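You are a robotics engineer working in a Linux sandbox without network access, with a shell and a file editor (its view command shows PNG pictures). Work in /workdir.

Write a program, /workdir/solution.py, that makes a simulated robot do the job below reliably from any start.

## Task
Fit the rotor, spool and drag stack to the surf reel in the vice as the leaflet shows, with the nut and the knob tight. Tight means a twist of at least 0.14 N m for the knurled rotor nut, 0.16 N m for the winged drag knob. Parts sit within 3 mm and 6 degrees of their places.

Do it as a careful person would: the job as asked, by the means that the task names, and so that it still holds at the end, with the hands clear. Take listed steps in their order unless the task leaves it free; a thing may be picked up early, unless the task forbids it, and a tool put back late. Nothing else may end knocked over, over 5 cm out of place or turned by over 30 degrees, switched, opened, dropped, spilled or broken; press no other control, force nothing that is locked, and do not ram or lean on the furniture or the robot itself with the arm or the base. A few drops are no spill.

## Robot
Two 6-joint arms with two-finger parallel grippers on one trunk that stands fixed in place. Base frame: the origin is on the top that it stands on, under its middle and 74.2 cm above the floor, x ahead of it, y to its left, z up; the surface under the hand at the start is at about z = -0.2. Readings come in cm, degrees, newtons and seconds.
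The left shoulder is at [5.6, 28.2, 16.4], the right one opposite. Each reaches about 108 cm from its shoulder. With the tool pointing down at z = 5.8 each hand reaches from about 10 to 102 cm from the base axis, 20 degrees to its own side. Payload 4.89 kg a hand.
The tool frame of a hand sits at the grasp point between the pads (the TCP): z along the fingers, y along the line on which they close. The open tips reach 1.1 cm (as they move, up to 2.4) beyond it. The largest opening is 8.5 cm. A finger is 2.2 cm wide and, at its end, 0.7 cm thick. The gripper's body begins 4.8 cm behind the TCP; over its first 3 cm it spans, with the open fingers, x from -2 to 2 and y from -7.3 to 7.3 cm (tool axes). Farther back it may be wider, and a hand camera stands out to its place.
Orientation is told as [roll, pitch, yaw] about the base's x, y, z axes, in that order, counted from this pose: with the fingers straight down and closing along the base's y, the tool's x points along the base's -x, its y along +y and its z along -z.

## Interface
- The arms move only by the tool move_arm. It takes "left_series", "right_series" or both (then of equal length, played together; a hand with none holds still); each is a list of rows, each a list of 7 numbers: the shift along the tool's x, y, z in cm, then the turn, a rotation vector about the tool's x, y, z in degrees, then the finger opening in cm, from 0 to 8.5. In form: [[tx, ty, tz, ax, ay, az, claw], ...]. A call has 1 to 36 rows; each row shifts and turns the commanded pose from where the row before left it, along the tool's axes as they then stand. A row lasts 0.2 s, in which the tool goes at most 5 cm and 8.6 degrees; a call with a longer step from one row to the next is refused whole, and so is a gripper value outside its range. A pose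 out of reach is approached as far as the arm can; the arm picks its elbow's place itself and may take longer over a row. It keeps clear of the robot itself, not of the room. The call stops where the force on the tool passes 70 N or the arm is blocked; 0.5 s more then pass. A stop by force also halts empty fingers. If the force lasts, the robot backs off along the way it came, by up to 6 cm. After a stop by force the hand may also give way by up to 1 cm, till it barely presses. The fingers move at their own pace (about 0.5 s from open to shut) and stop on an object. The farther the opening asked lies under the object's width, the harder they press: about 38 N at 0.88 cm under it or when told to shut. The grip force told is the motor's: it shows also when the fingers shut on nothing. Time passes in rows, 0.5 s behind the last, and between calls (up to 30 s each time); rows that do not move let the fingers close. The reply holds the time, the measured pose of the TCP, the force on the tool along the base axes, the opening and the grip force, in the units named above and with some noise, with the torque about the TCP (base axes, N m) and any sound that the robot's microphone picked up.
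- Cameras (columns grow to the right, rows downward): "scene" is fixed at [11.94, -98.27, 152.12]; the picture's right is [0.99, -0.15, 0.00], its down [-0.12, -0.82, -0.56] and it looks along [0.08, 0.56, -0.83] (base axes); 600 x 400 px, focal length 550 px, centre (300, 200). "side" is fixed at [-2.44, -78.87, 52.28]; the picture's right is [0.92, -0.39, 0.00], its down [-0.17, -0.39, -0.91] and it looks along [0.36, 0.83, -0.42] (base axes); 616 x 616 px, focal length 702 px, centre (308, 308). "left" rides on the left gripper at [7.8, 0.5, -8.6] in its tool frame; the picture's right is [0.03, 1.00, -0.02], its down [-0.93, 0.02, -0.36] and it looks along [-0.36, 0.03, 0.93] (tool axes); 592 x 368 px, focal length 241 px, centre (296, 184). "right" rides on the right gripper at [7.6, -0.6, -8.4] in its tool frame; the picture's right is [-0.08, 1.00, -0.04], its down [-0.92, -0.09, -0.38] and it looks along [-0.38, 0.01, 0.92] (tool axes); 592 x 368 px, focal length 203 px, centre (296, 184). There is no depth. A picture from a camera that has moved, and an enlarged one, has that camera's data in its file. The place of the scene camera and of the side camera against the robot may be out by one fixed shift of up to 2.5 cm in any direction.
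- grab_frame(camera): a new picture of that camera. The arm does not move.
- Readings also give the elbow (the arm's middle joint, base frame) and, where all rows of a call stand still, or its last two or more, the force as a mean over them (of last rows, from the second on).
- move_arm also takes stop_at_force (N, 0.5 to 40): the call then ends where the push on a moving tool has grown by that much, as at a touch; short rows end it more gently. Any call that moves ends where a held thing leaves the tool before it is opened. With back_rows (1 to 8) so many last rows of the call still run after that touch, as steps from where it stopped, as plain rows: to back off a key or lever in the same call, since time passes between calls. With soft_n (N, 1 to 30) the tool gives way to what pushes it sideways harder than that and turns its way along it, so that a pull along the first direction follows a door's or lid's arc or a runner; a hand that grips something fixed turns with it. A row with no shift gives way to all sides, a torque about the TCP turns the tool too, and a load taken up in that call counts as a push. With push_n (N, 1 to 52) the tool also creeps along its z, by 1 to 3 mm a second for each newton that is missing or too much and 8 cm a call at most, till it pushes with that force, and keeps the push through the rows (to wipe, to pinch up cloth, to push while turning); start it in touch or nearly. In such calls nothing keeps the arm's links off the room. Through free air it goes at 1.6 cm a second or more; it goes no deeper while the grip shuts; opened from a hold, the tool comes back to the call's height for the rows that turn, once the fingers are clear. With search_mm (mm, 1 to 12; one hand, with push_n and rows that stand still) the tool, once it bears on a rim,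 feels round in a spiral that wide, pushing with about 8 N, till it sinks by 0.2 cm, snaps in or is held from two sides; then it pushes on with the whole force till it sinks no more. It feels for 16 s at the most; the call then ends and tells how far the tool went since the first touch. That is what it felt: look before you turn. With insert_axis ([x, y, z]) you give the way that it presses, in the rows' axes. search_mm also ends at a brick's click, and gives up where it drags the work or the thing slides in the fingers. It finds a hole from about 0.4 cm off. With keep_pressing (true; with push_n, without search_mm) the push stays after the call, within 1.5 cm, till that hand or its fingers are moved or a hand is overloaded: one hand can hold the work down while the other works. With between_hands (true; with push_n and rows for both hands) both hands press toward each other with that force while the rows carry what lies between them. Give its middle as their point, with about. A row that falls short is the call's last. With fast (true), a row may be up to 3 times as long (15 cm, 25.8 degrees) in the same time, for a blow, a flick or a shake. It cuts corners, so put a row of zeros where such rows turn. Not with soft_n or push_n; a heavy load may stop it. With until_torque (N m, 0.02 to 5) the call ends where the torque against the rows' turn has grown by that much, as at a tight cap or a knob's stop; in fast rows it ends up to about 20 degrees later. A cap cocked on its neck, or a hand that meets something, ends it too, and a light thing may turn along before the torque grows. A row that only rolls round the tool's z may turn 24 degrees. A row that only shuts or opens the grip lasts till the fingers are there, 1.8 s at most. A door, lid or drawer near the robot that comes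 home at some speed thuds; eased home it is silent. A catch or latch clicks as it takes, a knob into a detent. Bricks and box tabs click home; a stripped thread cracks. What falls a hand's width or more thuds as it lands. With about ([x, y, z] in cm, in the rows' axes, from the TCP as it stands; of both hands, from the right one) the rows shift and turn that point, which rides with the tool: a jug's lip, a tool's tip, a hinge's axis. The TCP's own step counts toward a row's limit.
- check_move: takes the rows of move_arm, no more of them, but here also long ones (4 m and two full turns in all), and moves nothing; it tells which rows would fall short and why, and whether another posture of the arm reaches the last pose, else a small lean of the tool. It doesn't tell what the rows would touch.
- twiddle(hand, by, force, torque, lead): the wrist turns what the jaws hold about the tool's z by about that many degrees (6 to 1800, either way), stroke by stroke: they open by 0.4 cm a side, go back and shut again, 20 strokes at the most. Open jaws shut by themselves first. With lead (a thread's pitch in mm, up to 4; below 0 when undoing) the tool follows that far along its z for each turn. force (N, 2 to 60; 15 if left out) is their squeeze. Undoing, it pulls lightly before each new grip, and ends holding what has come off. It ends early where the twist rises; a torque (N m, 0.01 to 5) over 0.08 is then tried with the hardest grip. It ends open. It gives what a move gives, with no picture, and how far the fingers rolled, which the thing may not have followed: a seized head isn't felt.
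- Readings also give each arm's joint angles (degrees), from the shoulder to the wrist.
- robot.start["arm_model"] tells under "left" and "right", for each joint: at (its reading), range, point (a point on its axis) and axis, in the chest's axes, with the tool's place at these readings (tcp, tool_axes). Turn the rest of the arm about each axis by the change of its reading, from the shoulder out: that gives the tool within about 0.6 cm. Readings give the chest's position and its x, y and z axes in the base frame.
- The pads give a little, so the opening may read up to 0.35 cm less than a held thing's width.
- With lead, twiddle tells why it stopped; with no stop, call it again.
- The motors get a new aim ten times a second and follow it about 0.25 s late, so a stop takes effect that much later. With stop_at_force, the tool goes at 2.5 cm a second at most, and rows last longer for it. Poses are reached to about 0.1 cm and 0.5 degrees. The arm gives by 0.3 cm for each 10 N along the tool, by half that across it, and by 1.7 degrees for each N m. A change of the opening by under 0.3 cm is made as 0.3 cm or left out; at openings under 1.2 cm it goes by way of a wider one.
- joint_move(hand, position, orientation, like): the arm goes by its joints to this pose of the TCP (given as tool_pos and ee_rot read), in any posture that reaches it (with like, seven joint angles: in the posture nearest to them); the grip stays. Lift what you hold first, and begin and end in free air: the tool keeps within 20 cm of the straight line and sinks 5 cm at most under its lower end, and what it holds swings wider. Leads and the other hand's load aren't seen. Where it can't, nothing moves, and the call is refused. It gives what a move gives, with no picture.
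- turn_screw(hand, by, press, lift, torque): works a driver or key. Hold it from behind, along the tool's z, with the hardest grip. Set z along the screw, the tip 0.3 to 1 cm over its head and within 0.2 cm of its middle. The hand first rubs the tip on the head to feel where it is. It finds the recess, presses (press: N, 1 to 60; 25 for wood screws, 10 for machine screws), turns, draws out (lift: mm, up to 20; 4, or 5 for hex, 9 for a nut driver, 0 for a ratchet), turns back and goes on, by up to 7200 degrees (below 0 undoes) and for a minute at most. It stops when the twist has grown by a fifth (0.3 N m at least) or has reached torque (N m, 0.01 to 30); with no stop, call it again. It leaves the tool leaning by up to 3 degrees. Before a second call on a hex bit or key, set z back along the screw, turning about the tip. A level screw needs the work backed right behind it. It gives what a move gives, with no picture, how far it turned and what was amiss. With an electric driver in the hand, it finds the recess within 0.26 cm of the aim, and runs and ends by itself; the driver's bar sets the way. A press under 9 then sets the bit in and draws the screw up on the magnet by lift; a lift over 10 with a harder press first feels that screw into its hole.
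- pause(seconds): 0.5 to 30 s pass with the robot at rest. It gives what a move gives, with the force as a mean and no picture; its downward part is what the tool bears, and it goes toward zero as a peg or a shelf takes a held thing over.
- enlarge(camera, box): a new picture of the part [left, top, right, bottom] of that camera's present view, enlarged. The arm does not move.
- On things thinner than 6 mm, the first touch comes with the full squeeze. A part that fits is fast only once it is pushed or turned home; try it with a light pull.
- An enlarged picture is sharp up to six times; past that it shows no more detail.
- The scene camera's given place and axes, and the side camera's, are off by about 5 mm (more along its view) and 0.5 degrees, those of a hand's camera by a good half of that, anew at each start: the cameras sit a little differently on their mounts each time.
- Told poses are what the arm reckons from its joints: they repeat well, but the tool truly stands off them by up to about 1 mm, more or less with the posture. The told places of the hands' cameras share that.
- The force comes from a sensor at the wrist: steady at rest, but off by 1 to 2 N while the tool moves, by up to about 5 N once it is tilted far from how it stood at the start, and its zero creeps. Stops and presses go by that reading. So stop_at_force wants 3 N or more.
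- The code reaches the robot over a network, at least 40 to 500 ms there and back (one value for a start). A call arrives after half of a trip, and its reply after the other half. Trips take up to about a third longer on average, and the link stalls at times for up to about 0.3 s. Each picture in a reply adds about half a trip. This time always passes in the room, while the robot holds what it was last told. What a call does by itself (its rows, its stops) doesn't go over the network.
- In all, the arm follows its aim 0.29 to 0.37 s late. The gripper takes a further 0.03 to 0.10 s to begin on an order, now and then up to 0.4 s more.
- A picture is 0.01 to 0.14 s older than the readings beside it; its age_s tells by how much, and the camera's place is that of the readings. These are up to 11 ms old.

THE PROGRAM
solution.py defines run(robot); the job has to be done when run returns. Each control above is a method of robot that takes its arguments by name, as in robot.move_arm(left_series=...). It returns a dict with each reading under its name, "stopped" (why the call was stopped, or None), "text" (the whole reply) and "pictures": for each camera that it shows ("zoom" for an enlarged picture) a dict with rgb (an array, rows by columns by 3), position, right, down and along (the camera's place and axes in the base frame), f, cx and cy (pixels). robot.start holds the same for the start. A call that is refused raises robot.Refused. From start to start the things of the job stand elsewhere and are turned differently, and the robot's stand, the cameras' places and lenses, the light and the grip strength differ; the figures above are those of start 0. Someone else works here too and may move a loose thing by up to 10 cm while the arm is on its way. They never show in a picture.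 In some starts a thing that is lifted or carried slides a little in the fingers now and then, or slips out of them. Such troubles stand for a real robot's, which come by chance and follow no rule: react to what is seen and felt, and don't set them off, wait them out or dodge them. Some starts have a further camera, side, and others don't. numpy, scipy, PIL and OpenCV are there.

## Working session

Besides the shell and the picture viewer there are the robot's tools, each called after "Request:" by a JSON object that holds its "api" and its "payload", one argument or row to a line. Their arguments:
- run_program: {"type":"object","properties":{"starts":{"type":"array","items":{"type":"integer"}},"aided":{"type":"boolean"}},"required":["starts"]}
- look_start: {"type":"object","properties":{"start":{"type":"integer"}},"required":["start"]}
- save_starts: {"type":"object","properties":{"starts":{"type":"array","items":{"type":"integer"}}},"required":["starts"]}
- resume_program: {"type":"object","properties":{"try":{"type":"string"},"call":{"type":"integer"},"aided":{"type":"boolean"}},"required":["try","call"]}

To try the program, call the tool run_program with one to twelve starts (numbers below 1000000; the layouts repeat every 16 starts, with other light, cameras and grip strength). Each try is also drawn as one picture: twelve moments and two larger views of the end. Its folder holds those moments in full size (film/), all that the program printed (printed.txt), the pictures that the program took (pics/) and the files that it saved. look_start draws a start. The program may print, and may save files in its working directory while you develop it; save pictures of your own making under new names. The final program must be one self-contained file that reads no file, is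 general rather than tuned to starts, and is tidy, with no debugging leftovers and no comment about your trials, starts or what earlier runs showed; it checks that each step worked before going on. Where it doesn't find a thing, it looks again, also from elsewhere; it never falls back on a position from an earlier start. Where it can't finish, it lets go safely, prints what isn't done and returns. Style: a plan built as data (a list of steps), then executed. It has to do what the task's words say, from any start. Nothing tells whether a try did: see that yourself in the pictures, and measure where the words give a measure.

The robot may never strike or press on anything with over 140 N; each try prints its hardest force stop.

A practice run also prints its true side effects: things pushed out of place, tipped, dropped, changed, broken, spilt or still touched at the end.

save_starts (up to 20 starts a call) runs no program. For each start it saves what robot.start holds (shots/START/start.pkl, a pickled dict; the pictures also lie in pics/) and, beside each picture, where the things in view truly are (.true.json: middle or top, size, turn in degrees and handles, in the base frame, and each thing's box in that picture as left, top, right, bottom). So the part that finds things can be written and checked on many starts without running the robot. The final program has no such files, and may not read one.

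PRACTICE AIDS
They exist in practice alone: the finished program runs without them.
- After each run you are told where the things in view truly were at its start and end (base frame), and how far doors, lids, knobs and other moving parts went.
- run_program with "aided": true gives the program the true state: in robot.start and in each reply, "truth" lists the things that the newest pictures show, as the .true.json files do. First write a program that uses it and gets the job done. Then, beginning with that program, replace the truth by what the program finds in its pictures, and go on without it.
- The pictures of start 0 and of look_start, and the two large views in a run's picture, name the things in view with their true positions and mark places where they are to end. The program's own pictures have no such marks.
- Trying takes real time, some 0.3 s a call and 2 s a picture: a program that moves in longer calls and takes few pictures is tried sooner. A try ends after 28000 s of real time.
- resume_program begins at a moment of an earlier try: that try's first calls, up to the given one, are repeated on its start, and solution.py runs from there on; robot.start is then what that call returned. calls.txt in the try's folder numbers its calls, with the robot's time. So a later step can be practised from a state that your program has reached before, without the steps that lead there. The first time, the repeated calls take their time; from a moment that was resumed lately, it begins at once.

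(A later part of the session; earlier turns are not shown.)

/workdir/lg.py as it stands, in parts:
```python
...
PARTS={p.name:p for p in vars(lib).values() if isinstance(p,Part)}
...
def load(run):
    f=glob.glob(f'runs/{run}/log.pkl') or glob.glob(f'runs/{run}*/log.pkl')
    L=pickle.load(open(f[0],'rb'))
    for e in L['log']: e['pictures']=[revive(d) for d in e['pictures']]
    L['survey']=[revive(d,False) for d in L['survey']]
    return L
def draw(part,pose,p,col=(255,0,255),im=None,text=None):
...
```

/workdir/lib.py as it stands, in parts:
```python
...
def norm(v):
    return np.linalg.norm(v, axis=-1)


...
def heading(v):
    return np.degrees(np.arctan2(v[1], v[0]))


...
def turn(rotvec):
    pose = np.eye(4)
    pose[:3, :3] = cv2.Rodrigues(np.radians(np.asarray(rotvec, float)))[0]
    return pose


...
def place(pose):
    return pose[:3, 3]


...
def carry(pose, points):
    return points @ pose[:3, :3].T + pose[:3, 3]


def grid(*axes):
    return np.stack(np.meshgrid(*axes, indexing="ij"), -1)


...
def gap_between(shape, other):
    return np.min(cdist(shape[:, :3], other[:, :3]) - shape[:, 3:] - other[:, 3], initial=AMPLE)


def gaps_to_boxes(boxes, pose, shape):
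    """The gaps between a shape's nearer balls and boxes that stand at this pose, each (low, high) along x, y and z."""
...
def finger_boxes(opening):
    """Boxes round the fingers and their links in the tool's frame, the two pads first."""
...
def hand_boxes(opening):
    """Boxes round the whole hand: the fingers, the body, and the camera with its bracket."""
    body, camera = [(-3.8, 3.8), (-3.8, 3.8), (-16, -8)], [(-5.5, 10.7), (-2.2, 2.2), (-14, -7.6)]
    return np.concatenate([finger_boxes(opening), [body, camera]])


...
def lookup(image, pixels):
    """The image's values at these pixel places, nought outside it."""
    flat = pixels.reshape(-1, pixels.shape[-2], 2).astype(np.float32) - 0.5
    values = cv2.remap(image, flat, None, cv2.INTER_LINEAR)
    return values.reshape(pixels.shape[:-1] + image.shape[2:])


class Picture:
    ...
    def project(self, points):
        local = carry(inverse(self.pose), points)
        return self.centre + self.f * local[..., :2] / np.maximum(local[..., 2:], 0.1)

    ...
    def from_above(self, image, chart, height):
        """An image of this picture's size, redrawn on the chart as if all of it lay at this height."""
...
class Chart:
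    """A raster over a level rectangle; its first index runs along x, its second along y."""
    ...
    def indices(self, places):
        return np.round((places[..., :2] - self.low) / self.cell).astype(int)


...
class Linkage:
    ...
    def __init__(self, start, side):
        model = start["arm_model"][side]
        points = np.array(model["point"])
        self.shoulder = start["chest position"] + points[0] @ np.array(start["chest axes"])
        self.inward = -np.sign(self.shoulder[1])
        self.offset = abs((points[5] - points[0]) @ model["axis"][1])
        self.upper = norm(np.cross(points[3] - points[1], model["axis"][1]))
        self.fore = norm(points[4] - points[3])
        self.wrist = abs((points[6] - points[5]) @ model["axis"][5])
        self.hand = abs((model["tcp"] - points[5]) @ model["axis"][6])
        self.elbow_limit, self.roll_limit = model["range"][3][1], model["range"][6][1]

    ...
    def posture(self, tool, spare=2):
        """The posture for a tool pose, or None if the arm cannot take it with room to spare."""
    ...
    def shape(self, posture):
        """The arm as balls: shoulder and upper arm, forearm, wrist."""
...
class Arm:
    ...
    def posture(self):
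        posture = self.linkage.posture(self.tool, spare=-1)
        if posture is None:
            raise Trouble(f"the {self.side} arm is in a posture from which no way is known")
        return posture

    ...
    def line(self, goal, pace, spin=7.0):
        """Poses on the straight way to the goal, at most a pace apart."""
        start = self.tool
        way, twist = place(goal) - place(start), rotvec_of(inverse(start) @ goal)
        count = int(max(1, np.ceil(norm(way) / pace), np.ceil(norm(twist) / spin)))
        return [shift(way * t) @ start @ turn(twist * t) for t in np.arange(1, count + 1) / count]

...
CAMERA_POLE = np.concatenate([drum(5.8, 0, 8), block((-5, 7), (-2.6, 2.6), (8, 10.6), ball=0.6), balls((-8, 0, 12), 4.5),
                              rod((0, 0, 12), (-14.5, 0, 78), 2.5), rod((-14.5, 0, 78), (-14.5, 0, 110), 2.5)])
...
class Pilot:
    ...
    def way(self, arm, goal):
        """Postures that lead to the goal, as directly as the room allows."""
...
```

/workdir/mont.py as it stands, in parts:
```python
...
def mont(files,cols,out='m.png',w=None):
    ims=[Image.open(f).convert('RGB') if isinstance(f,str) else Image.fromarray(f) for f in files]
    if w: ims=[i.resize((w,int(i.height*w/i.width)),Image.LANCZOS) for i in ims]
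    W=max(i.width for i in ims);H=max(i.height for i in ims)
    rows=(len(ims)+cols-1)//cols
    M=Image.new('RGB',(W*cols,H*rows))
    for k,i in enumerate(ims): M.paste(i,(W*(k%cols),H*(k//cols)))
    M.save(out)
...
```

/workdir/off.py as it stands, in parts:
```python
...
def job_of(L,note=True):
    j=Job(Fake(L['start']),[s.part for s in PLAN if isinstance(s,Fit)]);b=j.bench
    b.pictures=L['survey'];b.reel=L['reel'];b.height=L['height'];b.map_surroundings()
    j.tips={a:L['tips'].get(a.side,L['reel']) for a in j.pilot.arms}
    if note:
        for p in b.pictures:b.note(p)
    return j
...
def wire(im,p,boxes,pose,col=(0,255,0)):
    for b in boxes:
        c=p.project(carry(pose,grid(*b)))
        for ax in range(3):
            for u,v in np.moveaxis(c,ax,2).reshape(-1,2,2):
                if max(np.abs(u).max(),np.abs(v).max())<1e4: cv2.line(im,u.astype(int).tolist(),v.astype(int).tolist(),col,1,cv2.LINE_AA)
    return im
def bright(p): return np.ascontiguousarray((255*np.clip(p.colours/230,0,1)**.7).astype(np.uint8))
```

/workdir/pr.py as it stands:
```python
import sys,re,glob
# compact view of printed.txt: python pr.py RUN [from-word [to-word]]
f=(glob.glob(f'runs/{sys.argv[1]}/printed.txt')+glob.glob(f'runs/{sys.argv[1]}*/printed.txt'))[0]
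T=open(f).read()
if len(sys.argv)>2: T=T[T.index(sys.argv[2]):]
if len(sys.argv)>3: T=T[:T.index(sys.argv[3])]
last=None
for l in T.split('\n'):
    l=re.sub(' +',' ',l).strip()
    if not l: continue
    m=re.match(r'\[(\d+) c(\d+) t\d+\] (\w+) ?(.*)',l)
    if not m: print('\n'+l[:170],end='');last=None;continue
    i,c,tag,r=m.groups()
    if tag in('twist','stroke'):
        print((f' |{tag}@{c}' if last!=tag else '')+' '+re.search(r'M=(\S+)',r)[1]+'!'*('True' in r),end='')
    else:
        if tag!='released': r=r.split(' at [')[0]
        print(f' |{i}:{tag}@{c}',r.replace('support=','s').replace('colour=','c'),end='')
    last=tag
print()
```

```bash
cd /workdir && python pr.py 022_start33 "Done: take stock" "Not done"| cut -c1-1100;python pr.py 022_start39 "Done: take stock" "Not done"| cut -c1-1000; python pr.py 022_start40 "Done: take stock" "Done: fit the pin"| cut -c1-700; python pr.py 022_start37 "Done: fit the surf" "Not done"| cut -c1-420 | head -5;  python pr.py 022_start38 "Done: fit the pin" "Done: fit the roll"| cut -c1-520;  python pr.py 022_start46 "Done: fit the surf" "Done: fit the kn"| cut -c1-420
```

```text
Done: take stock of the parts. |2:inspect@55 s1.0 c0.99 foot=0.81 |3:grasp@55 cost=0.67 side=left tilt=0.0 |4:hover@61 s0.99 c0.98 d=[-0. -0.01 -0.01] |5:gripped@63 w=2.2 F=[ 0.1 -0.3 0.6] g=34.6 |6:held@68 s1.0 c0.99 d=[-0.04 -0.04 -0.01] r=[ 0.1 -0.27 -0.08] |7:down@72 hit=False foot=-0.78 F=[ 0.6 -0.7 0.3] |8:down@73 foot=-4.09 F=[ 0.2 -0.4 0. ] |9:seated@76 s0.54 c0.26 |10:seated@78 s0.46 c0.31 |11:seated@80 s0.39 c0.26 |12:inspect@91 s0.56 c0.18 foot=1.23 |13:inspect@98 s0.66 c0.21 foot=0.18 |14:inspect@105 s0.55 c0.16 foot=0.96 |15:inspect@133 s0.6 c0.14 foot=0.81 |16:inspect@137 s0.69 c0.22 foot=0.67 |17:inspect@142 s0.66 c0.16 foot=2.58
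Could not fit the pinion bearing: the right hand has no view of a spot.

Done: take stock of the parts. |2:inspect@55 s1.0 c0.99 foot=1.21 |3:grasp@55 cost=0.09 side=left tilt=0.0 |4:hover@61 s0.98 c0.99 d=[-0.01 -0. -0.01] |5:gripped@63 w=2.16 F=[-1.1 -0.3 0.2] g=43.3 |6:held@68 s0.99 c0.91 d=[-0.01 0.07 0.02] r=[-0.02 -0.02 -0.19] |7:down@72 hit=False foot=-0.77 F=[-0.2 0.4 -0.1] |8:down@73 foot=-4.06 F=[-0.7 0. -0.1] |9:seated@76 s0.63 c0.21 |10:seated@78 s0.58 c0.23 |11:seated@80 s0.56 c0.28 |12:inspect@87 s0.69 c0.54 foot=1.39 |13:grasp@87 cost=13.26 side=left tilt=58.0
Trying again: the hand met something on its way to the pinion bearing. |14:inspect@135 s0.61 c0.49 foot=2.2 |15:inspect@140 s0.66 c0.32 foot=1.07 |16:inspect@144 s0.71 c0.23 foot=0.42 |17:inspect@148 s0.59 c0.0 foot=1.75 |18:inspect@152 s0.49 c0.0 foot=2.53 |19:inspect@156 s0.53 c0.22 foot=0.43
Could not fit the pinion bearing: the pinion bearing is nowhere to be seen.

Done: take stock of the parts. |2:inspect@56 s1.0 c0.99 foot=0.81 |3:grasp@56 cost=1.28 side=right tilt=40.0
NOTE 58 right hand out of reach, approached as far as the arm can: row 4 (row 4: the arm would meet the robot's body; short by 0.4 cm and 6.0 degrees)
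Trying again: the right hand did not get there: it fell short. |4:inspect@65 s1.0 c0.99 foot=0.84 |5:grasp@65 cost=1.32 side=right tilt=0.0 |6:hover@71 s0.96 c0.97 d=[-0.01 -0.01 -0. ]
Trying again: the fingers met something beside the pinion bearing. |7:inspect@81 s0.99 c0.99 foot=0.87 |8:grasp@81 cost=1.95 side=right tilt=0.0 |9:hover@87 s0.99 c0.96 d=[ 0.02 -0.03 -0.04]
Trying again: the fingers met something beside the pinion bearing. |10:inspect@97 s0.6 c0.49 foot=2.14 |11:grasp@97 cost=5.36 side=right tilt=40.0 |12:hover@103 s0.58 c0.4 d=[ 0.01 -0.01 0. ]
Trying again: the fingers met something beside the pinion bearing. |13:inspect@113 s0.99 c0.99 foot=0.76 |14:grasp@113 cost=1.98 side=right tilt=10.0 |15:hover@119 s0.98 c0.99 d=[-0.01 -0.02 0.02] |16:gripped@121 w=2.2 F=[ 0.9 -0.6 1. ] g=38.0 |17:held@126 s0.98 c0.92 d=[ 0.01 -0.01 -0.02] r=[ 0.16 -0.25 0.08] |18:down@130 hit=False foot=-0.76 F=[ 0. -0.4 0.5] |19:down@131 foot=-7.34 F=[ 0.5 -0.1 0.7] |20:seated@134 s0.78 c0.68

Done: fit the surf reel rotor. |38:inspect@172 s0.8 c0.89 foot=0.32 |39:grasp@172 cost=1.52 side=left tilt=0.0 |40:hover@178 s0.69 c0.86 d=[-0. -0.04 -0.01]
Trying again: the fingers met something beside the knurled rotor nut. |41:inspect@188 s0.78 c0.97 foot=0.19 |42:grasp@188 cost=1.51 side=left tilt=0.0 |43:hover@194 s0.67 c0.98 d=[ 0.01 -0.05 0. ]
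Trying again: the fingers met something beside the knurled rotor nut. |44:inspect@204 s0.78 c0.98 foot=0.19 |45:grasp@204 cost=1.53 side=left tilt=0.0 |46:hover@210 s0.73 c0.99 d=[ 0. -0.01 -0.01]
Trying again: the fingers met something beside the knurled rotor nut. |47:inspect@220 s0.76 c0.89 foot=0.44 |48:grasp@220 cost=1.52 side=left tilt=0.0 |49:hover@226 s0.73 c0.64 d=[ 0.01 -0.01 -0.02]

Done: fit the pinion bearing. |10:inspect@80 s0.9 c0.97 foot=0.02 |11:grasp@80 cost=0.53 side=right tilt=20.0 |12:inspect@85 s0.92 c0.99 foot=-0.07 |13:hover@91 s0.88 c0.99 d=[-0.02 -0.03 0.05]
Trying again: the fingers met something beside the roller clutch. |14:inspect@104 s0.89 c0.99 foot=-0.02 |15:grasp@104 cost=0.61 side=right tilt=20.0 |16:hover@110 s0.73 c0.99 d=[-0.02 -0.03 -0.07] |17:gripped@112 w=2.75 F=[1.4 0.1 1. ] g=31.4 |18:held@117 s0.69 c0.77 d=[0.07 0.04 0.01] r=[ 0.09 0.42 -0.42] |19:down@121 hit=False foot=-0.81 F=[ 0.6 0. -0.4] |20:down@122 foot=-7.15 F=[1.4 1.6 2.8] |21:pressed@127 excess=0.02 F=[ 0.2 -0.1 0.9]

Done: fit the surf reel rotor. |36:inspect@171 s0.71 c0.99 foot=0.17 |37:grasp@171 cost=1.51 side=right tilt=0.0 |38:hover@177 s0.64 c0.99 d=[ 0.02 0. -0.01]
Trying again: the fingers met something beside the knurled rotor nut. |39:inspect@187 s0.97 c0.99 foot=-0.02 |40:grasp@187 cost=0.09 side=right tilt=0.0 |41:hover@193 s0.94 c0.99 d=[ 0.03 0.01 -0.01] |42:gripped@195 w=2.21 F=[-0.5 0.1 0.3] g=28.6 |43:held@201 s0.98 c0.99 d=[-0.03 -0.03 -0.04] r=[-0.02 -0.51 0.04] |44:down@205 hit=False foot=-0.77 F=[ 0.3 -0.2 -0.3] |45:down@206 foot=-4.57 F=[0.2 0. 0.1] |46:pressed@2
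```

```bash
cd /workdir && cat > v2.py <<'EOF'
from off import *
# python v2.py cols width RUN:i,i,.. RUN:i ...
ims=[]
for a in sys.argv[3:]:
    r,idx=a.split(':');L=load(r)
    for i in idx.split(','):
        e=L['log'][int(i)]
        for p in e['pictures']:
            im=draw(PARTS[e['part']],e['pose'],p,im=bright(p),text=f"{r} {i} {e['tag']}")
            if '_local' in e['values'] and e['values']['_local'] is not None:
                for u in p.project(e['values']['_clutter'][:,:3]): cv2.circle(im,u.astype(int).tolist(),2,(0,0,255),-1)
                wire(im,p,finger_boxes(PARTS[e['part']].grips[0].width+1)[:2],e['pose']@e['values']['_local'])
            ims.append(im)
mont(ims,int(sys.argv[1]),w=int(sys.argv[2]))
EOF
python v2.py 4 440 022_start33:9,10 022_start39:9,10 022_start40:5,6,9 022_start37:39,40 022_start46:37,38 022_start38:13,16
```

```text
(no output)
```

View /workdir/m.png

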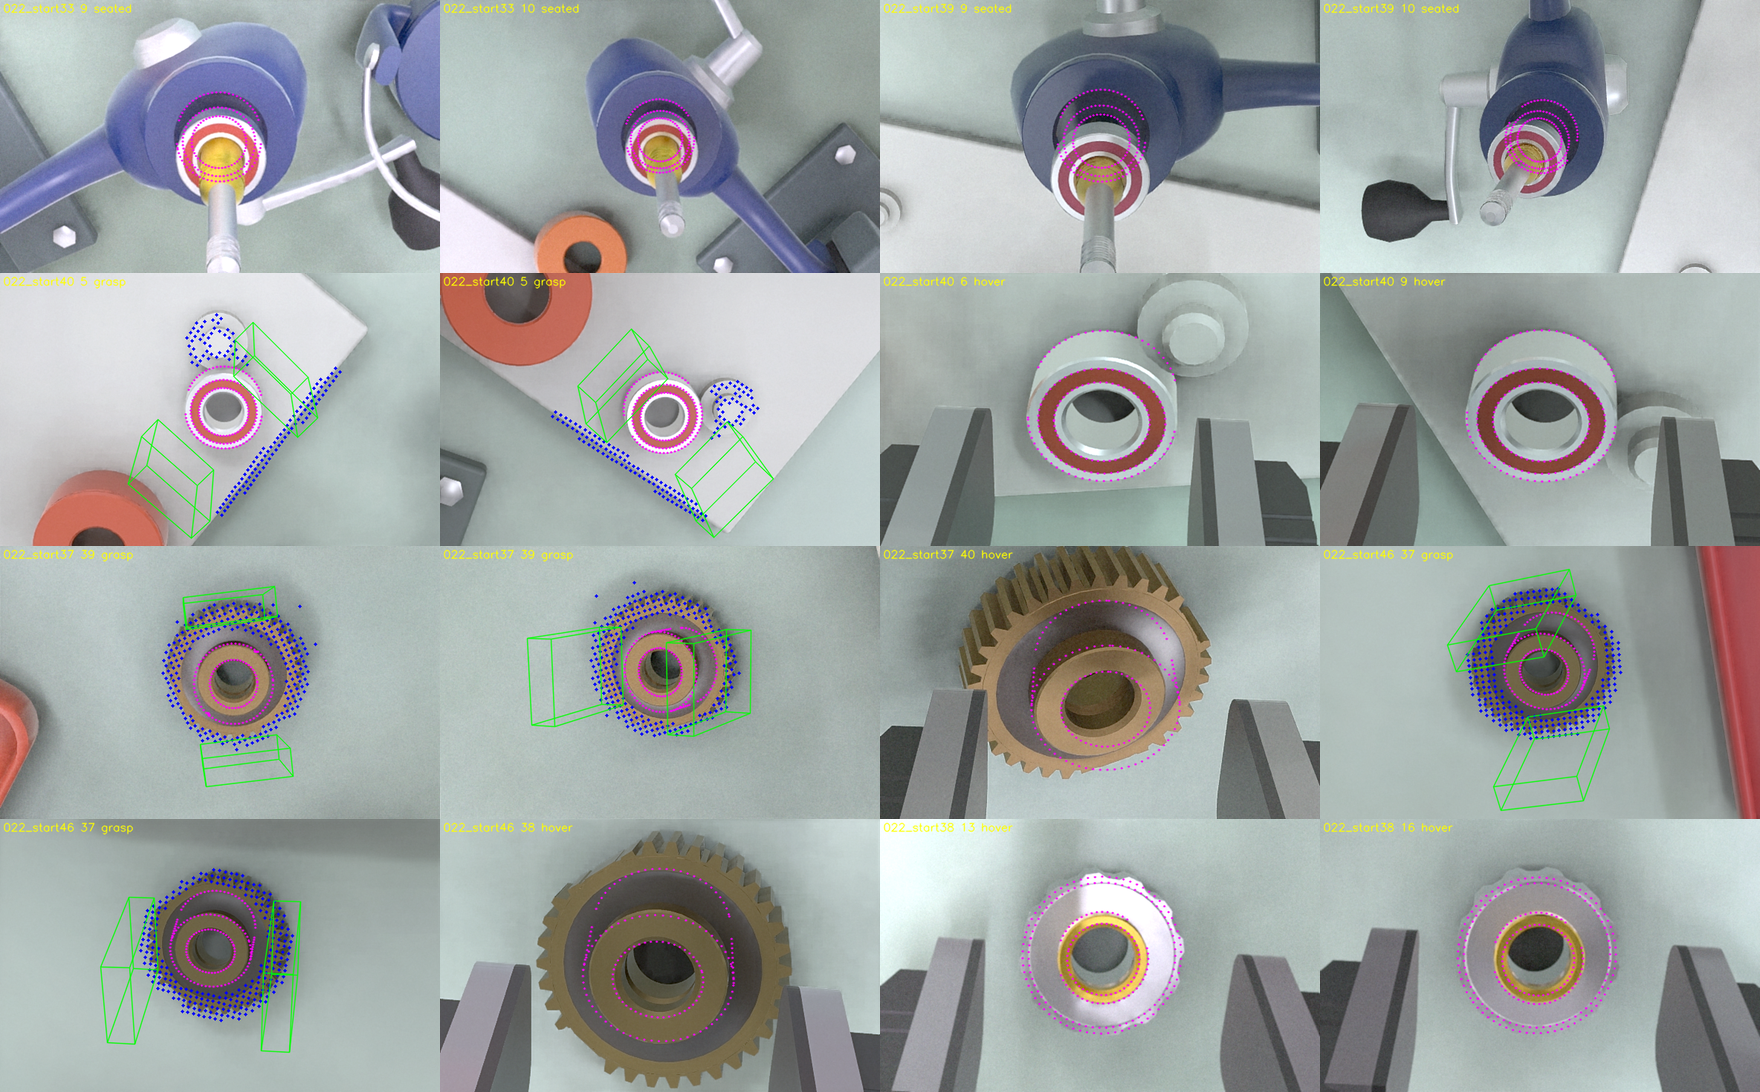

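```bash
cd /workdir && cat > mv.py <<'EOF'
from off import *
# python mv.py RUN a b : compact moves
L=pickle.load(open(glob.glob(f'runs/{sys.argv[1]}/log.pkl')[0],'rb'))
for m in L['moves']:
    if int(sys.argv[2])<=m[0]<=int(sys.argv[3]) and m[2] not in('enlarge','grab_frame'):
        T=m[5].split('\n');g=lambda k:[l.split(': ')[1] for l in T if l.startswith(m[1]+k)][0]
        print(m[0],m[1][0],m[2][:4],m[3] or '',place(m[4]),m[4][:3,2],'F',g('_force'),'M',g('_moment'),'w',g('_grip_w'),'J',g('_joint'),*[l[:150] for l in T if not l.startswith(('left_','right_','clock','chest','stops so','left joints','right joints'))])
EOF
python mv.py 022_start38 86 95; python mv.py 022_start38 132 134; echo; python mv.py 022_start40 55 59; echo; python mv.py 022_start37 300 307; python pr.py 022_start37 "Done: fit the surf" "Not done"| cut -c1-320 | tail -6
```

```text
86 r move  [ 14.52 -24.77   9.28] [ 0.07 -0.34 -0.94] F [0.5, 0.5, 0.6] M [-0.02, 0.08, -0.04] w 3.76 J [44.1, -30.3, 0.0, 149.5, 108.1, 106.7, -55.0] head pan, tilt: [-0.3, 60.9]
87 r move {'stop_at_force': 4.5} [ 14.86 -26.47   4.55] [ 0.06 -0.34 -0.94] F [-0.2, -0.1, 0.3] M [0.07, 0.0, 0.02] w 3.76 J [40.1, -26.3, 0.0, 156.8, 120.3, 107.3, -58.8] head pan, tilt: [-0.3, 60.9]
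88 r move  [ 14.85 -26.46   4.55] [ 0.06 -0.33 -0.94] F [-0.2, -0.4, 0.5] M [0.1, -0.01, 0.02] w 3.76 J [40.1, -26.3, 0.0, 156.8, 120.4, 107.3, -58.7] head pan, tilt: [-0.3, 60.9]
89 r move  [ 14.86 -26.46   4.55] [ 0.06 -0.34 -0.94] F [0.1, -0.5, 0.4] M [0.1, 0.05, 0.01] w 3.76 J [39.7, -26.2, 0.0, 156.6, 120.1, 107.1, -59.2] head pan, tilt: [-0.3, 60.9]
90 r move  [ 14.75 -26.36   4.58] [ 0.07 -0.33 -0.94] F [0.2, 0.2, -0.1] M [0.0, 0.04, -0.02] w 3.76 J [40.6, -26.2, 0.0, 156.7, 120.4, 107.3, -58.8] head pan, tilt: [-0.3, 60.9]
92 r move {'stop_at_force': 4.5} [ 14.94 -26.99   2.96] [ 0.06 -0.34 -0.94] F [0.7, -0.1, 0.2] M [0.03, 0.12, -0.01] w 3.76 J [38.9, -23.6, 0.0, 159.1, 125.7, 107.7, -60.2] head pan, tilt: [-0.3, 60.9]
93 r move  [ 14.94 -26.99   2.96] [ 0.06 -0.34 -0.94] F [0.7, -0.1, 0.4] M [0.06, 0.13, -0.01] w 4.16 J [38.9, -23.6, 0.0, 159.1, 125.7, 107.7, -60.2] head pan, tilt: [-0.3, 60.9]
94 r move  [ 14.67 -25.52   7.18] [ 0.06 -0.34 -0.94] F [-0.2, -0.4, 0.0] M [0.08, 0.0, 0.0] w 4.16 J [42.5, -28.8, 0.0, 152.6, 112.9, 107.0, -56.5] head pan, tilt: [-0.3, 60.9]
95 r move  [ 17.88 -25.84  36.91] [-0.41 -0.02 -0.91] F [1.3, 0.5, 0.4] M [-0.05, 0.16, 0.01] w 8.51 J [8.0, -32.6, 0.0, 106.5, 49.8, 87.7, 11.5] head pan, tilt: [-0.3, 60.9]
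133 r move  [18.46 -6.05 12.72] [ 0.68  0.5  -0.54] F [-1.3, -0.1, -1.2] M [0.0, -0.21, -0.09] w 4.84 J [65.9, 17.6, 0.0, 160.3, 231.5, 114.6, -160.8] right hand out of reach, approached as far as the arm can: row 26 (row 26: the arm would meet the robot's body; short by 0.6 cm and 2.0 degrees) head pan, tilt: [-0.3, 60.9]
134 r move  [23.55 -4.17 35.57] [-0.38 -0.02 -0.93] F [0.9, 0.0, -0.2] M [0.02, 0.16, -0.01] w 8.51 J [38.5, -5.3, 0.0, 91.8, 68.2, 77.4, 33.6] head pan, tilt: [-0.3, 60.9]

55 r move  [35.3  -3.07 19.3 ] [-0.06 -0.19 -0.98] F [-0.1, -0.9, 0.5] M [0.13, -0.01, -0.01] w 8.52 J [40.1, 6.8, 0.0, 104.0, 101.2, 95.9, -106.4]
57 r move  [ 24.24 -15.84  19.91] [ 0.39  0.42 -0.82] F [-0.5, 0.5, -0.8] M [0.03, -0.13, -0.05] w 3.16 J [14.1, -55.3, 0.0, 154.0, 129.1, 71.8, 127.6]
58 r move  [ 23.76 -16.04  18.77] [ 0.44  0.44 -0.78] F [-0.7, 0.9, -0.9] M [-0.01, -0.16, -0.08] w 3.16 J [12.2, -60.7, 0.0, 158.3, 131.9, 70.2, 147.6] right hand out of reach, approached as far as the arm can: row 4 (row 4: the arm would meet the robot's body; short by 0.4 cm and 6.0 degrees)
59 r move  [ 28.33 -16.41  36.98] [-0.46 -0.01 -0.89] F [-0.2, -1.0, 0.1] M [0.11, 0.0, -0.06] w 8.52 J [19.3, -10.7, 0.0, 93.8, 57.1, 81.9, 20.3]

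301 l move  [44.04 28.65 97.82] [ 0.98  0.   -0.18] F [0.7, -0.7, -2.3] M [-0.04, -0.37, 0.09] w 8.51 J [-0.2, -9.8, 0.0, 39.8, 109.9, 89.8, 0.1] head pan, tilt: [41.3, 54.9]
302 r move  [ 28.95 -22.56  19.76] [ 0.03 -0.03 -1.  ] F [1.0, -0.1, 0.5] M [0.02, 0.14, 0.03] w 8.51 J [15.4, -29.9, 0.0, 133.9, 105.1, 91.8, -22.7] head pan, tilt: [41.3, 54.9]
304 r move  [ 30.76 -21.78  19.63] [-0.07 -0.07 -1.  ] F [-0.4, -0.6, 0.2] M [0.08, -0.06, 0.01] w 8.51 J [16.6, -22.2, 0.0, 128.7, 101.9, 92.6, -116.5] head pan, tilt: [41.3, 54.9]
306 r move  [ 31.12 -29.28   8.09] [-0.35  0.54 -0.76] F [-0.6, -0.9, -0.3] M [0.1, 0.0, -0.1] w 2.88 J [-24.1, -8.9, 0.0, 140.5, 96.2, 69.4, -13.6] head pan, tilt: [41.3, 54.9] stopped in row 23 (right hand): the force on the tool passed its limit at 83 N (the readings are from after the stop); the commanded pose is now the m
307 r move  [ 33.23 -29.22  36.51] [-0.49 -0.06 -0.87] F [-0.2, -0.8, 1.2] M [0.16, -0.1, -0.09] w 8.51 J [1.2, -11.3, 0.0, 94.8, 54.1, 92.8, 1.0] head pan, tilt: [41.3, 54.9]
Trying again: the fingers met something beside the knurled rotor nut. |59:inspect@284 s0.77 c0.98 foot=0.22 |60:grasp@284 cost=2.49 side=left tilt=40.0 |61:hover@290 s0.82 c0.98 d=[-0.01 -0.02 -0.02]
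Trying again: the fingers met something beside the knurled rotor nut. |62:inspect@300 s0.76 c0.99 foot=0.15 |63:grasp@300 cost=2.62 side=right tilt=40.0 |64:inspect@305 s0.79 c0.98 foot=0.13
STOP 306 stopped in row 23 (right hand): the force on the tool passed its limit [ 31.12 -29.28 8.09]
Trying again: the right hand did not get there: stopped in row 23 (right hand): the force on the tool passed its limit at 83 N (the readings are from after the stop); the |65:inspect@313 s0.75 c0.97 foot=0.25 |66:grasp@313 cost=2.49 side=right tilt=40.0 |67:hover@319 s0.75 c0.84 d=[-0. -0.06 0.01]
Trying again: the fingers met something beside the knurled rotor nut.
Could not fit the knurled rotor nut: the knurled rotor nut could not be brought to the shaft.
```

```bash
cd /workdir && cat > t25.py <<'EOF'
from off import *
ims=[]
for s in (32,33,34,37,38,39,40,42,43,44,46,47):
    L=load(f'022_start{s}');ch=Chart((-15,-85),(75,85),.25)
    layers=np.array([p.from_above(np.dstack([p.colours,p.unhidden]),ch,L['height']+1) for p in L['survey'][:16:2]])
    hidden=np.repeat(layers[...,3:]<.99,3,-1)
    im=np.ascontiguousarray(np.clip(np.ma.median(np.ma.array(layers[...,:3],mask=hidden),0).filled(0),0,255).astype(np.uint8))
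    c=ch.indices(place(L['reel']))[::-1]
    for r in (40,50,60): cv2.circle(im,c.tolist(),4*r,(255,0,0),1)
    for w in L['walls']:
        p0=w[:2]*w[2];d=np.array([-w[1],w[0]])*200
        cv2.line(im,ch.indices(p0-d)[::-1].tolist(),ch.indices(p0+d)[::-1].tolist(),(255,255,0),1)
    im=np.ascontiguousarray(im[::-1,::-1]);cv2.putText(im,str(s),(4,24),0,.8,(255,0,0),2);ims.append(im)
    print(s,L['walls'][:,2]-L['walls'][:,:2]@place(L['reel'])[:2])
mont(ims,3,w=600)
EOF
python t25.py
```

```text
32 [88.83 43.39 60.51]
33 [90.26 38.31 63.75]
34 [96.06 43.41 68.95]
37 [115.88  43.13  59.98]
38 [83.45 43.28 60.33]
39 [92.89 43.48 80.87]
40 [90.35 43.65 60.56]
42 [95.02 43.04 60.78]
43 [84.73 43.64 60.51]
44 [90.15 43.13 60.35]
46 [89.85 43.4  60.22]
47 [88.47 43.37 60.19]
```

View /workdir/m.png

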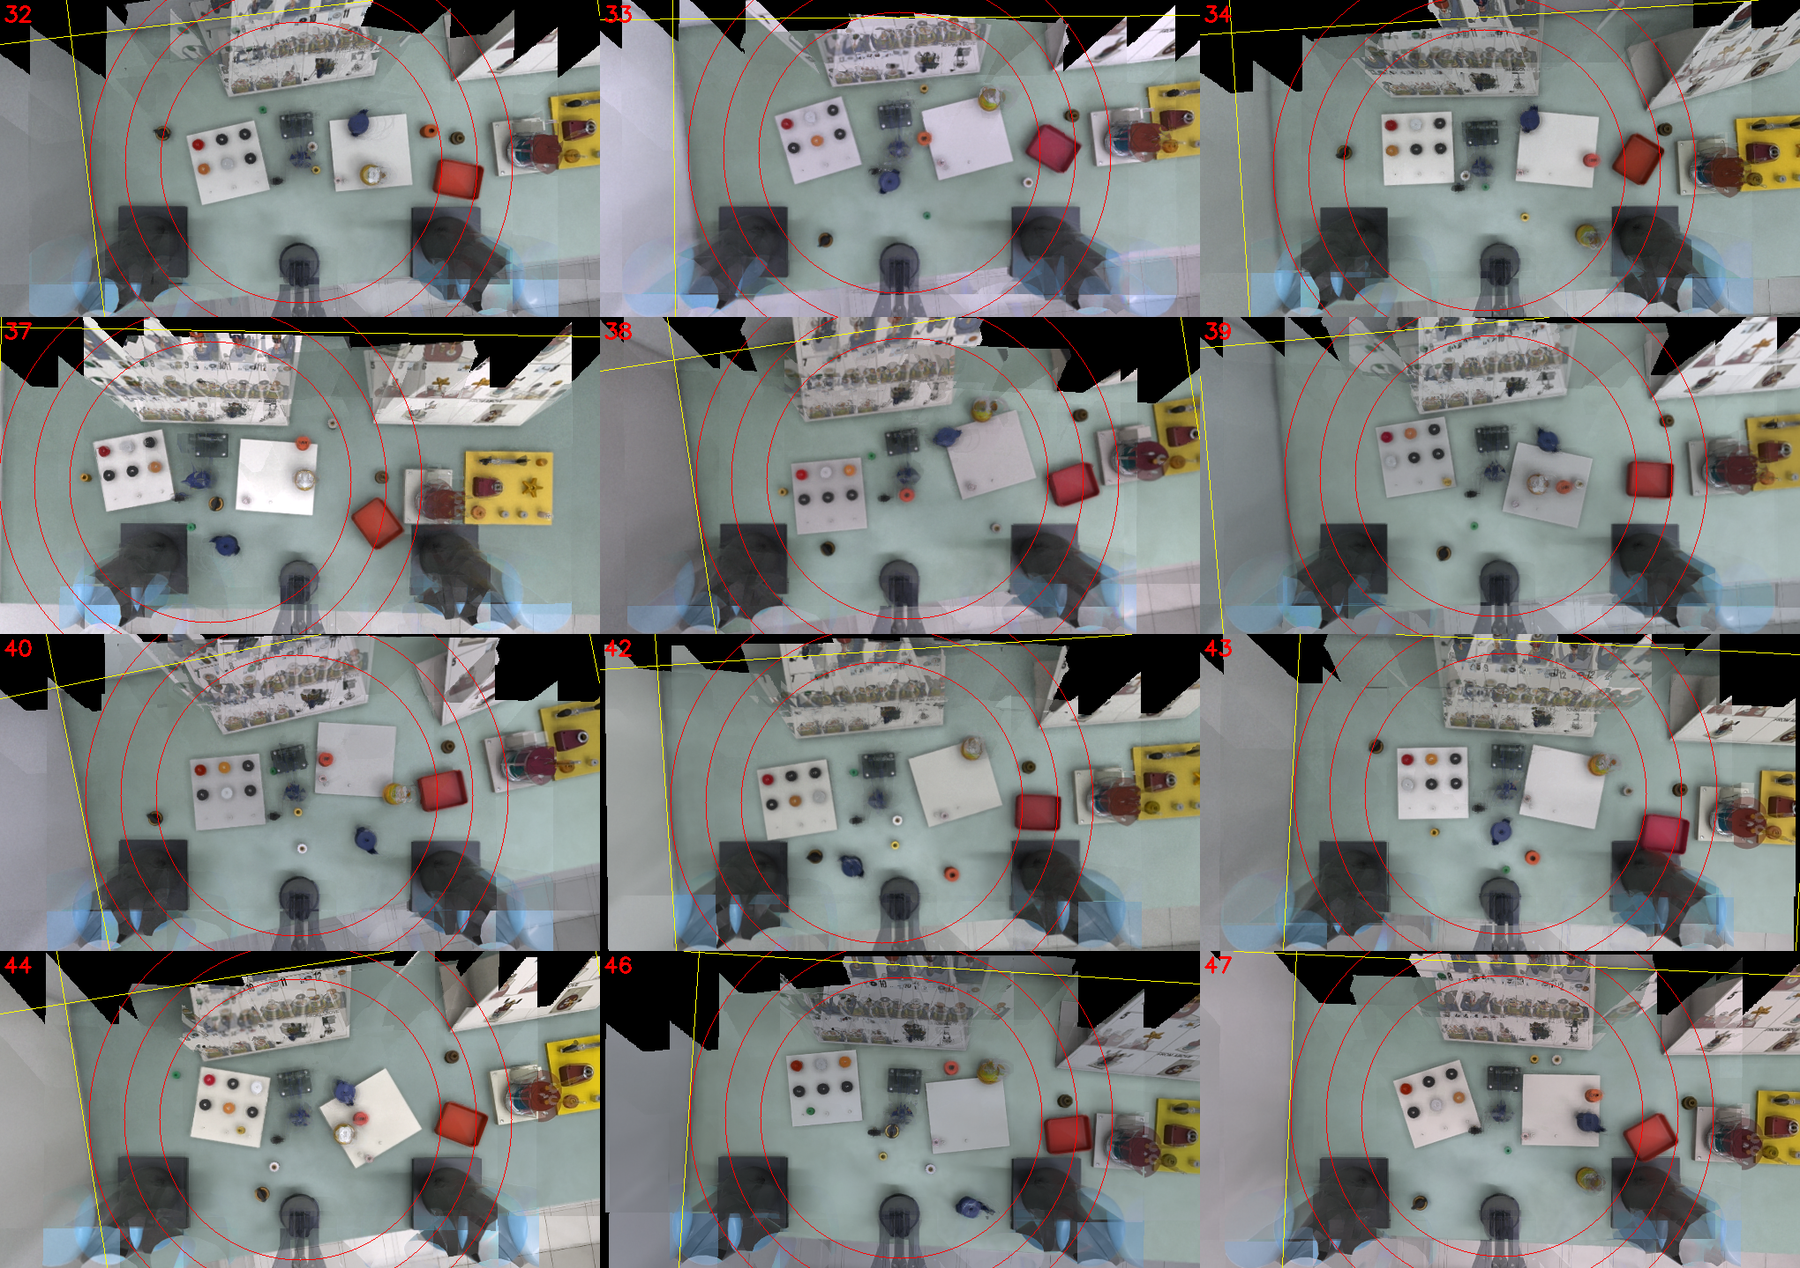

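```bash
cd /workdir
cat > t26.py <<'EOF'
from off import *
for s in (32,33,34,37,38,39,40,42,43,44,46,47):
    L=load(f'022_start{s}');ch=Chart((-20, -90), (95, 110), 0.5)
    layers=np.array([p.from_above(np.dstack([cv2.GaussianBlur(p.colours, (0, 0), 1.2),p.unhidden]),ch,L['height']) for p in L['survey']])
    hidden=np.repeat(layers[...,3:]<.99,3,-1)
    m=np.ma.median(np.ma.array(layers[...,:3],mask=hidden),0).filled(0).astype(np.float32)
    d=np.arange(50,68,1.)
    pts=carry(L['reel'],grid(np.arange(-20,20,1.),d,[0])[:,:,0])
    c=lookup(m,ch.indices(pts)[...,::-1]+.5)+1
    print(s,round(heading(L['reel'][:3,0]),1),round(heading(L['walls'][1]),1),'g-r',(100*np.median(np.log(c[...,1]/c[...,0]),0)).round().astype(int),'g',np.median(c[...,1],0).astype(int)[6:14])
EOF
python t26.py
```

```text
32 6.7 6.7 g-r [10 10 10 10 10 11 11 11 11 10  9  3  4  4  4  4  4  4] g [128 121 116 110  98  93 111 118]
33 7.0 0.4 g-r [10 10 10 10 10 10 10 10 10 10  8  0  0  0  0  0  0  0] g [134 130 124 119 112 130 153 166]
34 3.5 3.5 g-r [10 10 10 10 11 11 11 11 11 10  9  5  5  6  6  5  5  5] g [139 137 131 125 113 104 123 131]
37 -2.0 -0.8 g-r [11 11 11 11 11 11 11 12 11 11  6  0  0  0  0  0  0  0] g [152 147 140 134 137 173 198   1]
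38 9.2 8.6 g-r [12 12 11 12 11 11 11 11 12 11  9 -1 -2 -2 -2 -2 -1 -1] g [124 122 116 111  96  86 105 112]
39 5.0 4.9 g-r [10 10 10 11 11 11 11 11 10 10 10  6  6  6  6  6  6  6] g [130 127 121 116 104  92 110 118]
40 11.2 11.3 g-r [11 11 11 11 11 11 11 11 11 11  8  0  0  0  0  1  0  0] g [124 122 117 112 102 104 124 133]
42 4.2 3.8 g-r [11 11 10 10 10 11 11 10 11 11 10  3  3  3  3  3  3  3] g [137 135 128 124 114 110 138 150]
43 -2.8 -2.9 g-r [11 11 11 11 11 11 11 11 11 11 10  2  2  2  2  2  2  2] g [133 130 123 117 106  99 121 131]
44 8.8 9.0 g-r [11 10 10 11 11 11 11 12 12 11  7  1  0  1  1  1  0  0] g [127 123 118 111 103 115 133 142]
46 -4.0 -3.6 g-r [10 10 10 10 10 10 10 11 11 11  8  2  3  3  3  3  3  3] g [131 127 122 117  99  97 114 121]
47 -2.3 -2.5 g-r [11 11 11 11 11 11 11 11 11 11  8 -3 -2 -2 -2 -2 -2 -2] g [136 132 127 121 109 110 136 139]
```

```bash
cd /workdir && cat > t26.py <<'EOF'
from off import *
for f in sorted(glob.glob('runs/02*/log.pkl'))+sorted(glob.glob('runs/019*/log.pkl')):
    s=f.split('/')[1];L=load(s);ch=Chart((-20, -90), (95, 110), 0.5)
    layers=np.array([p.from_above(np.dstack([cv2.GaussianBlur(p.colours, (0, 0), 1.2),p.unhidden]),ch,L['height']) for p in L['survey']])
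    hidden=np.repeat(layers[...,3:]<.99,3,-1)
    m=np.ma.median(np.ma.array(layers[...,:3],mask=hidden),0).filled(0).astype(np.float32)
    d=np.arange(25,100,.5);out=[]
    for a in (-90,0,90):
        pts=carry(L['reel']@turn(Z*a),grid(d,np.arange(-30,30,1.),[0])[:,:,0])
        c=np.log(lookup(m,ch.indices(pts)[...,::-1]+.5)+20)
        st=np.median(norm(c[3:]-c[:-3]),1)
        out.append([(float(d[i+1]),round(float(st[i]),2)) for i in np.where((st>.1)&(st==ndimage.maximum_filter(st,9)))[0]])
    print(s,*out)
L=load('022_start38');j=job_of(L,False);arm=j.pilot.arms[1]
def gaps(arm,tool,w):
    up,fo,wr=arm.linkage.shape(arm.linkage.posture(tool,-1))
    return np.array([gaps_to_boxes(hand_boxes(w),tool,up).min(initial=9),gaps_to_boxes(hand_boxes(w),tool,arm.linkage.foot).min(initial=9),gaps_to_boxes(hand_boxes(w),tool,fo).min(initial=9),gap_between(wr,up),gap_between(wr,arm.linkage.foot),gap_between(fo,arm.linkage.foot),gap_between(np.concatenate([up,fo,wr]),CAMERA_POLE)])
M={m[0]:m for m in L['moves']}
print('hand-upper hand-foot hand-fore wrist-upper wrist-foot fore-foot pole',arm.linkage.elbow_limit)
for c in (86,87,92,111,133):print(c,gaps(arm,M[c][4],3.8),arm.linkage.posture(M[c][4],-1))
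L=load('022_start40');M={m[0]:m for m in L['moves']}
for c in (57,58):print(c,gaps(arm,M[c][4],3.2),arm.linkage.posture(M[c][4],-1))
print(L['start']['arm_model']['right']['range'])
EOF
python t26.py
```

```text
021_start3 [(30.0, 0.3), (53.0, 0.19), (89.0, 3.81)] [(26.0, 0.26), (31.0, 0.25), (37.5, 0.17), (44.0, 2.89)] [(32.5, 0.22), (61.0, 0.46), (96.5, 3.81)]
021_start4 [(31.0, 0.15), (46.5, 0.28), (55.5, 0.28), (68.0, 0.14), (85.0, 3.52)] [(28.5, 0.4), (34.0, 0.24), (38.5, 0.6), (41.0, 0.24), (47.0, 0.99)] [(36.0, 0.26), (61.5, 0.33), (98.5, 0.11)]
022_start32 [(31.0, 0.18), (48.5, 0.22), (77.0, 0.13)] [(25.5, 0.13), (30.5, 0.4), (35.5, 0.29), (40.0, 0.21), (45.0, 0.2), (51.5, 2.75)] [(61.0, 0.33)]
022_start33 [(30.5, 0.13), (49.0, 0.21)] [(30.0, 0.38), (35.5, 0.3)] [(33.5, 0.12), (60.5, 0.44)]
022_start34 [(47.5, 0.14), (51.0, 0.14), (54.5, 0.35), (61.0, 0.15), (93.5, 0.7)] [(30.5, 0.25), (34.5, 0.32), (41.0, 0.44), (48.0, 0.18)] [(29.0, 0.48), (61.5, 0.31)]
022_start37 [(29.0, 0.15), (58.5, 0.35), (65.0, 0.1), (72.5, 0.15), (75.5, 0.14), (80.0, 0.13)] [(29.0, 0.32), (32.0, 0.23), (34.5, 0.29), (43.5, 3.18)] [(26.0, 0.15), (30.5, 0.1), (62.5, 4.13)]
022_start38 [(46.0, 0.11)] [(28.0, 0.28), (32.5, 0.29), (38.5, 0.29), (42.0, 0.23)] [(61.0, 0.31)]
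022_start39 [(48.0, 0.21), (51.0, 0.2), (89.5, 0.15)] [(29.0, 0.28), (34.0, 0.22), (42.0, 0.26)] [(32.5, 0.17), (61.5, 0.32)]
022_start40 [(46.0, 0.23), (55.0, 0.11), (60.5, 0.1)] [(25.5, 0.16), (30.5, 0.34), (36.0, 0.25), (41.5, 0.34), (45.0, 0.25)] [(61.0, 0.35)]
022_start42 [(36.5, 0.14), (43.5, 0.11), (48.5, 0.11), (55.5, 0.29), (75.5, 0.11), (92.5, 0.22)] [(28.5, 0.46), (33.5, 0.35), (41.5, 0.22), (47.0, 2.89)] [(34.0, 0.12), (61.5, 0.42)]
022_start43 [(50.5, 0.2), (53.5, 0.14), (56.5, 0.14), (61.5, 0.14), (83.5, 3.19)] [(26.0, 0.29), (30.5, 0.22), (34.5, 0.17), (37.5, 0.25), (44.5, 0.33), (49.5, 2.68)] [(31.0, 0.14), (61.0, 0.36)]
022_start44 [(43.5, 0.11), (46.0, 0.17), (49.0, 0.18), (73.0, 0.23), (84.0, 0.18)] [(29.5, 0.32), (33.5, 0.28), (42.0, 3.35)] [(61.0, 0.39)]
022_start46 [(42.0, 0.22), (52.5, 0.34), (57.5, 0.12), (62.0, 0.11), (72.5, 0.16)] [(28.0, 0.4), (33.5, 0.24), (39.5, 0.31), (45.0, 0.21)] [(31.5, 0.26), (61.0, 0.35)]
022_start47 [(27.0, 0.12), (46.5, 0.12), (49.5, 0.11), (53.0, 0.13), (56.5, 0.12), (60.5, 0.12), (68.5, 0.1), (87.5, 3.41)] [(29.0, 0.3), (33.5, 0.28), (39.5, 0.27), (46.0, 2.92)] [(61.0, 0.39)]
019_start0 [(31.0, 0.17), (48.5, 0.24)] [(25.5, 0.12), (31.0, 0.37), (34.0, 0.26), (47.0, 0.36), (49.5, 0.96)] [(61.0, 0.45)]
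019_start1 [(31.0, 0.11), (48.5, 0.22)] [(32.0, 0.24), (35.5, 0.23), (43.5, 0.37)] [(60.5, 0.46)]
019_start13 [(38.5, 0.22), (48.0, 0.17), (56.0, 0.19), (58.5, 0.2), (62.5, 0.18), (72.0, 0.18), (81.0, 0.12)] [(29.5, 0.23), (35.0, 0.23), (43.0, 0.4)] [(61.0, 0.43)]
019_start14 [(43.5, 0.14), (53.5, 0.26), (72.5, 0.11), (89.5, 3.42)] [(28.5, 0.42), (33.5, 0.4), (40.0, 0.28), (46.0, 0.3), (50.0, 0.77)] [(31.5, 0.28), (61.5, 0.35), (87.0, 3.75)]
019_start2 [(44.5, 0.12), (47.0, 0.13), (54.0, 0.35), (60.5, 0.13), (94.5, 2.76)] [(29.0, 0.3), (34.0, 0.36), (41.0, 0.3), (44.5, 0.29), (50.5, 0.44)] [(28.5, 0.6), (61.5, 0.38)]
019_start25 [(35.0, 0.19), (69.0, 0.2), (72.0, 0.24), (84.0, 0.13), (89.5, 0.15), (93.5, 0.12), (97.5, 0.29)] [(27.0, 0.35), (31.5, 0.37), (36.5, 0.25), (40.5, 0.33), (45.5, 0.34), (51.5, 0.11)] [(60.5, 0.55)]
019_start5 [(57.5, 0.27), (68.0, 0.14), (72.5, 0.22), (75.5, 0.27), (82.5, 0.1), (85.0, 0.13), (88.0, 0.11)] [(28.5, 0.22), (32.5, 0.12), (35.0, 0.15), (37.5, 0.16), (43.5, 0.46)] [(27.5, 0.11), (61.0, 0.46), (84.0, 4.01)]
019_start7 [(51.0, 0.15), (53.5, 0.11), (81.5, 0.2)] [(28.5, 0.27), (44.5, 2.99)] [(61.0, 0.38)]
hand-upper hand-foot hand-fore wrist-upper wrist-foot fore-foot pole 164.0
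86 [6.17 5.52 3.63 4.   4.   4.   4.  ] [ 44.14 -30.31 149.52  11.14 -16.72 -55.05]
87 [4.62 4.36 3.45 4.   4.   4.   4.  ] [ 40.05 -26.31 156.77  10.15 -17.33 -58.72]
92 [4.63 3.48 3.34 3.74 2.96 2.7  4.  ] [ 38.99 -23.54 159.04   9.92 -17.68 -60.06]
111 [1.48 2.99 4.99 4.   4.   4.   4.  ] [ 28.29 -21.08 155.96  17.17 -11.   -30.62]
133 [9.   9.   6.62 2.9  2.73 2.46 4.  ] [  65.92   17.64  160.34  -53.6   -24.66 -160.78]
57 [9. 9. 9. 4. 4. 4. 4.] [ 14.   -55.49 154.02 -30.45  18.23 127.5 ]
58 [9.   9.   9.   4.   3.15 2.89 4.  ] [ 12.09 -60.86 158.35 -34.15  19.97 147.43]
[[-170.0, 170.0], [-95.0, 112.0], [0.0, 0.0], [2.0, 164.0], [-66.0, 273.0], [-170.0, 170.0], [-175.0, 175.0]]
```

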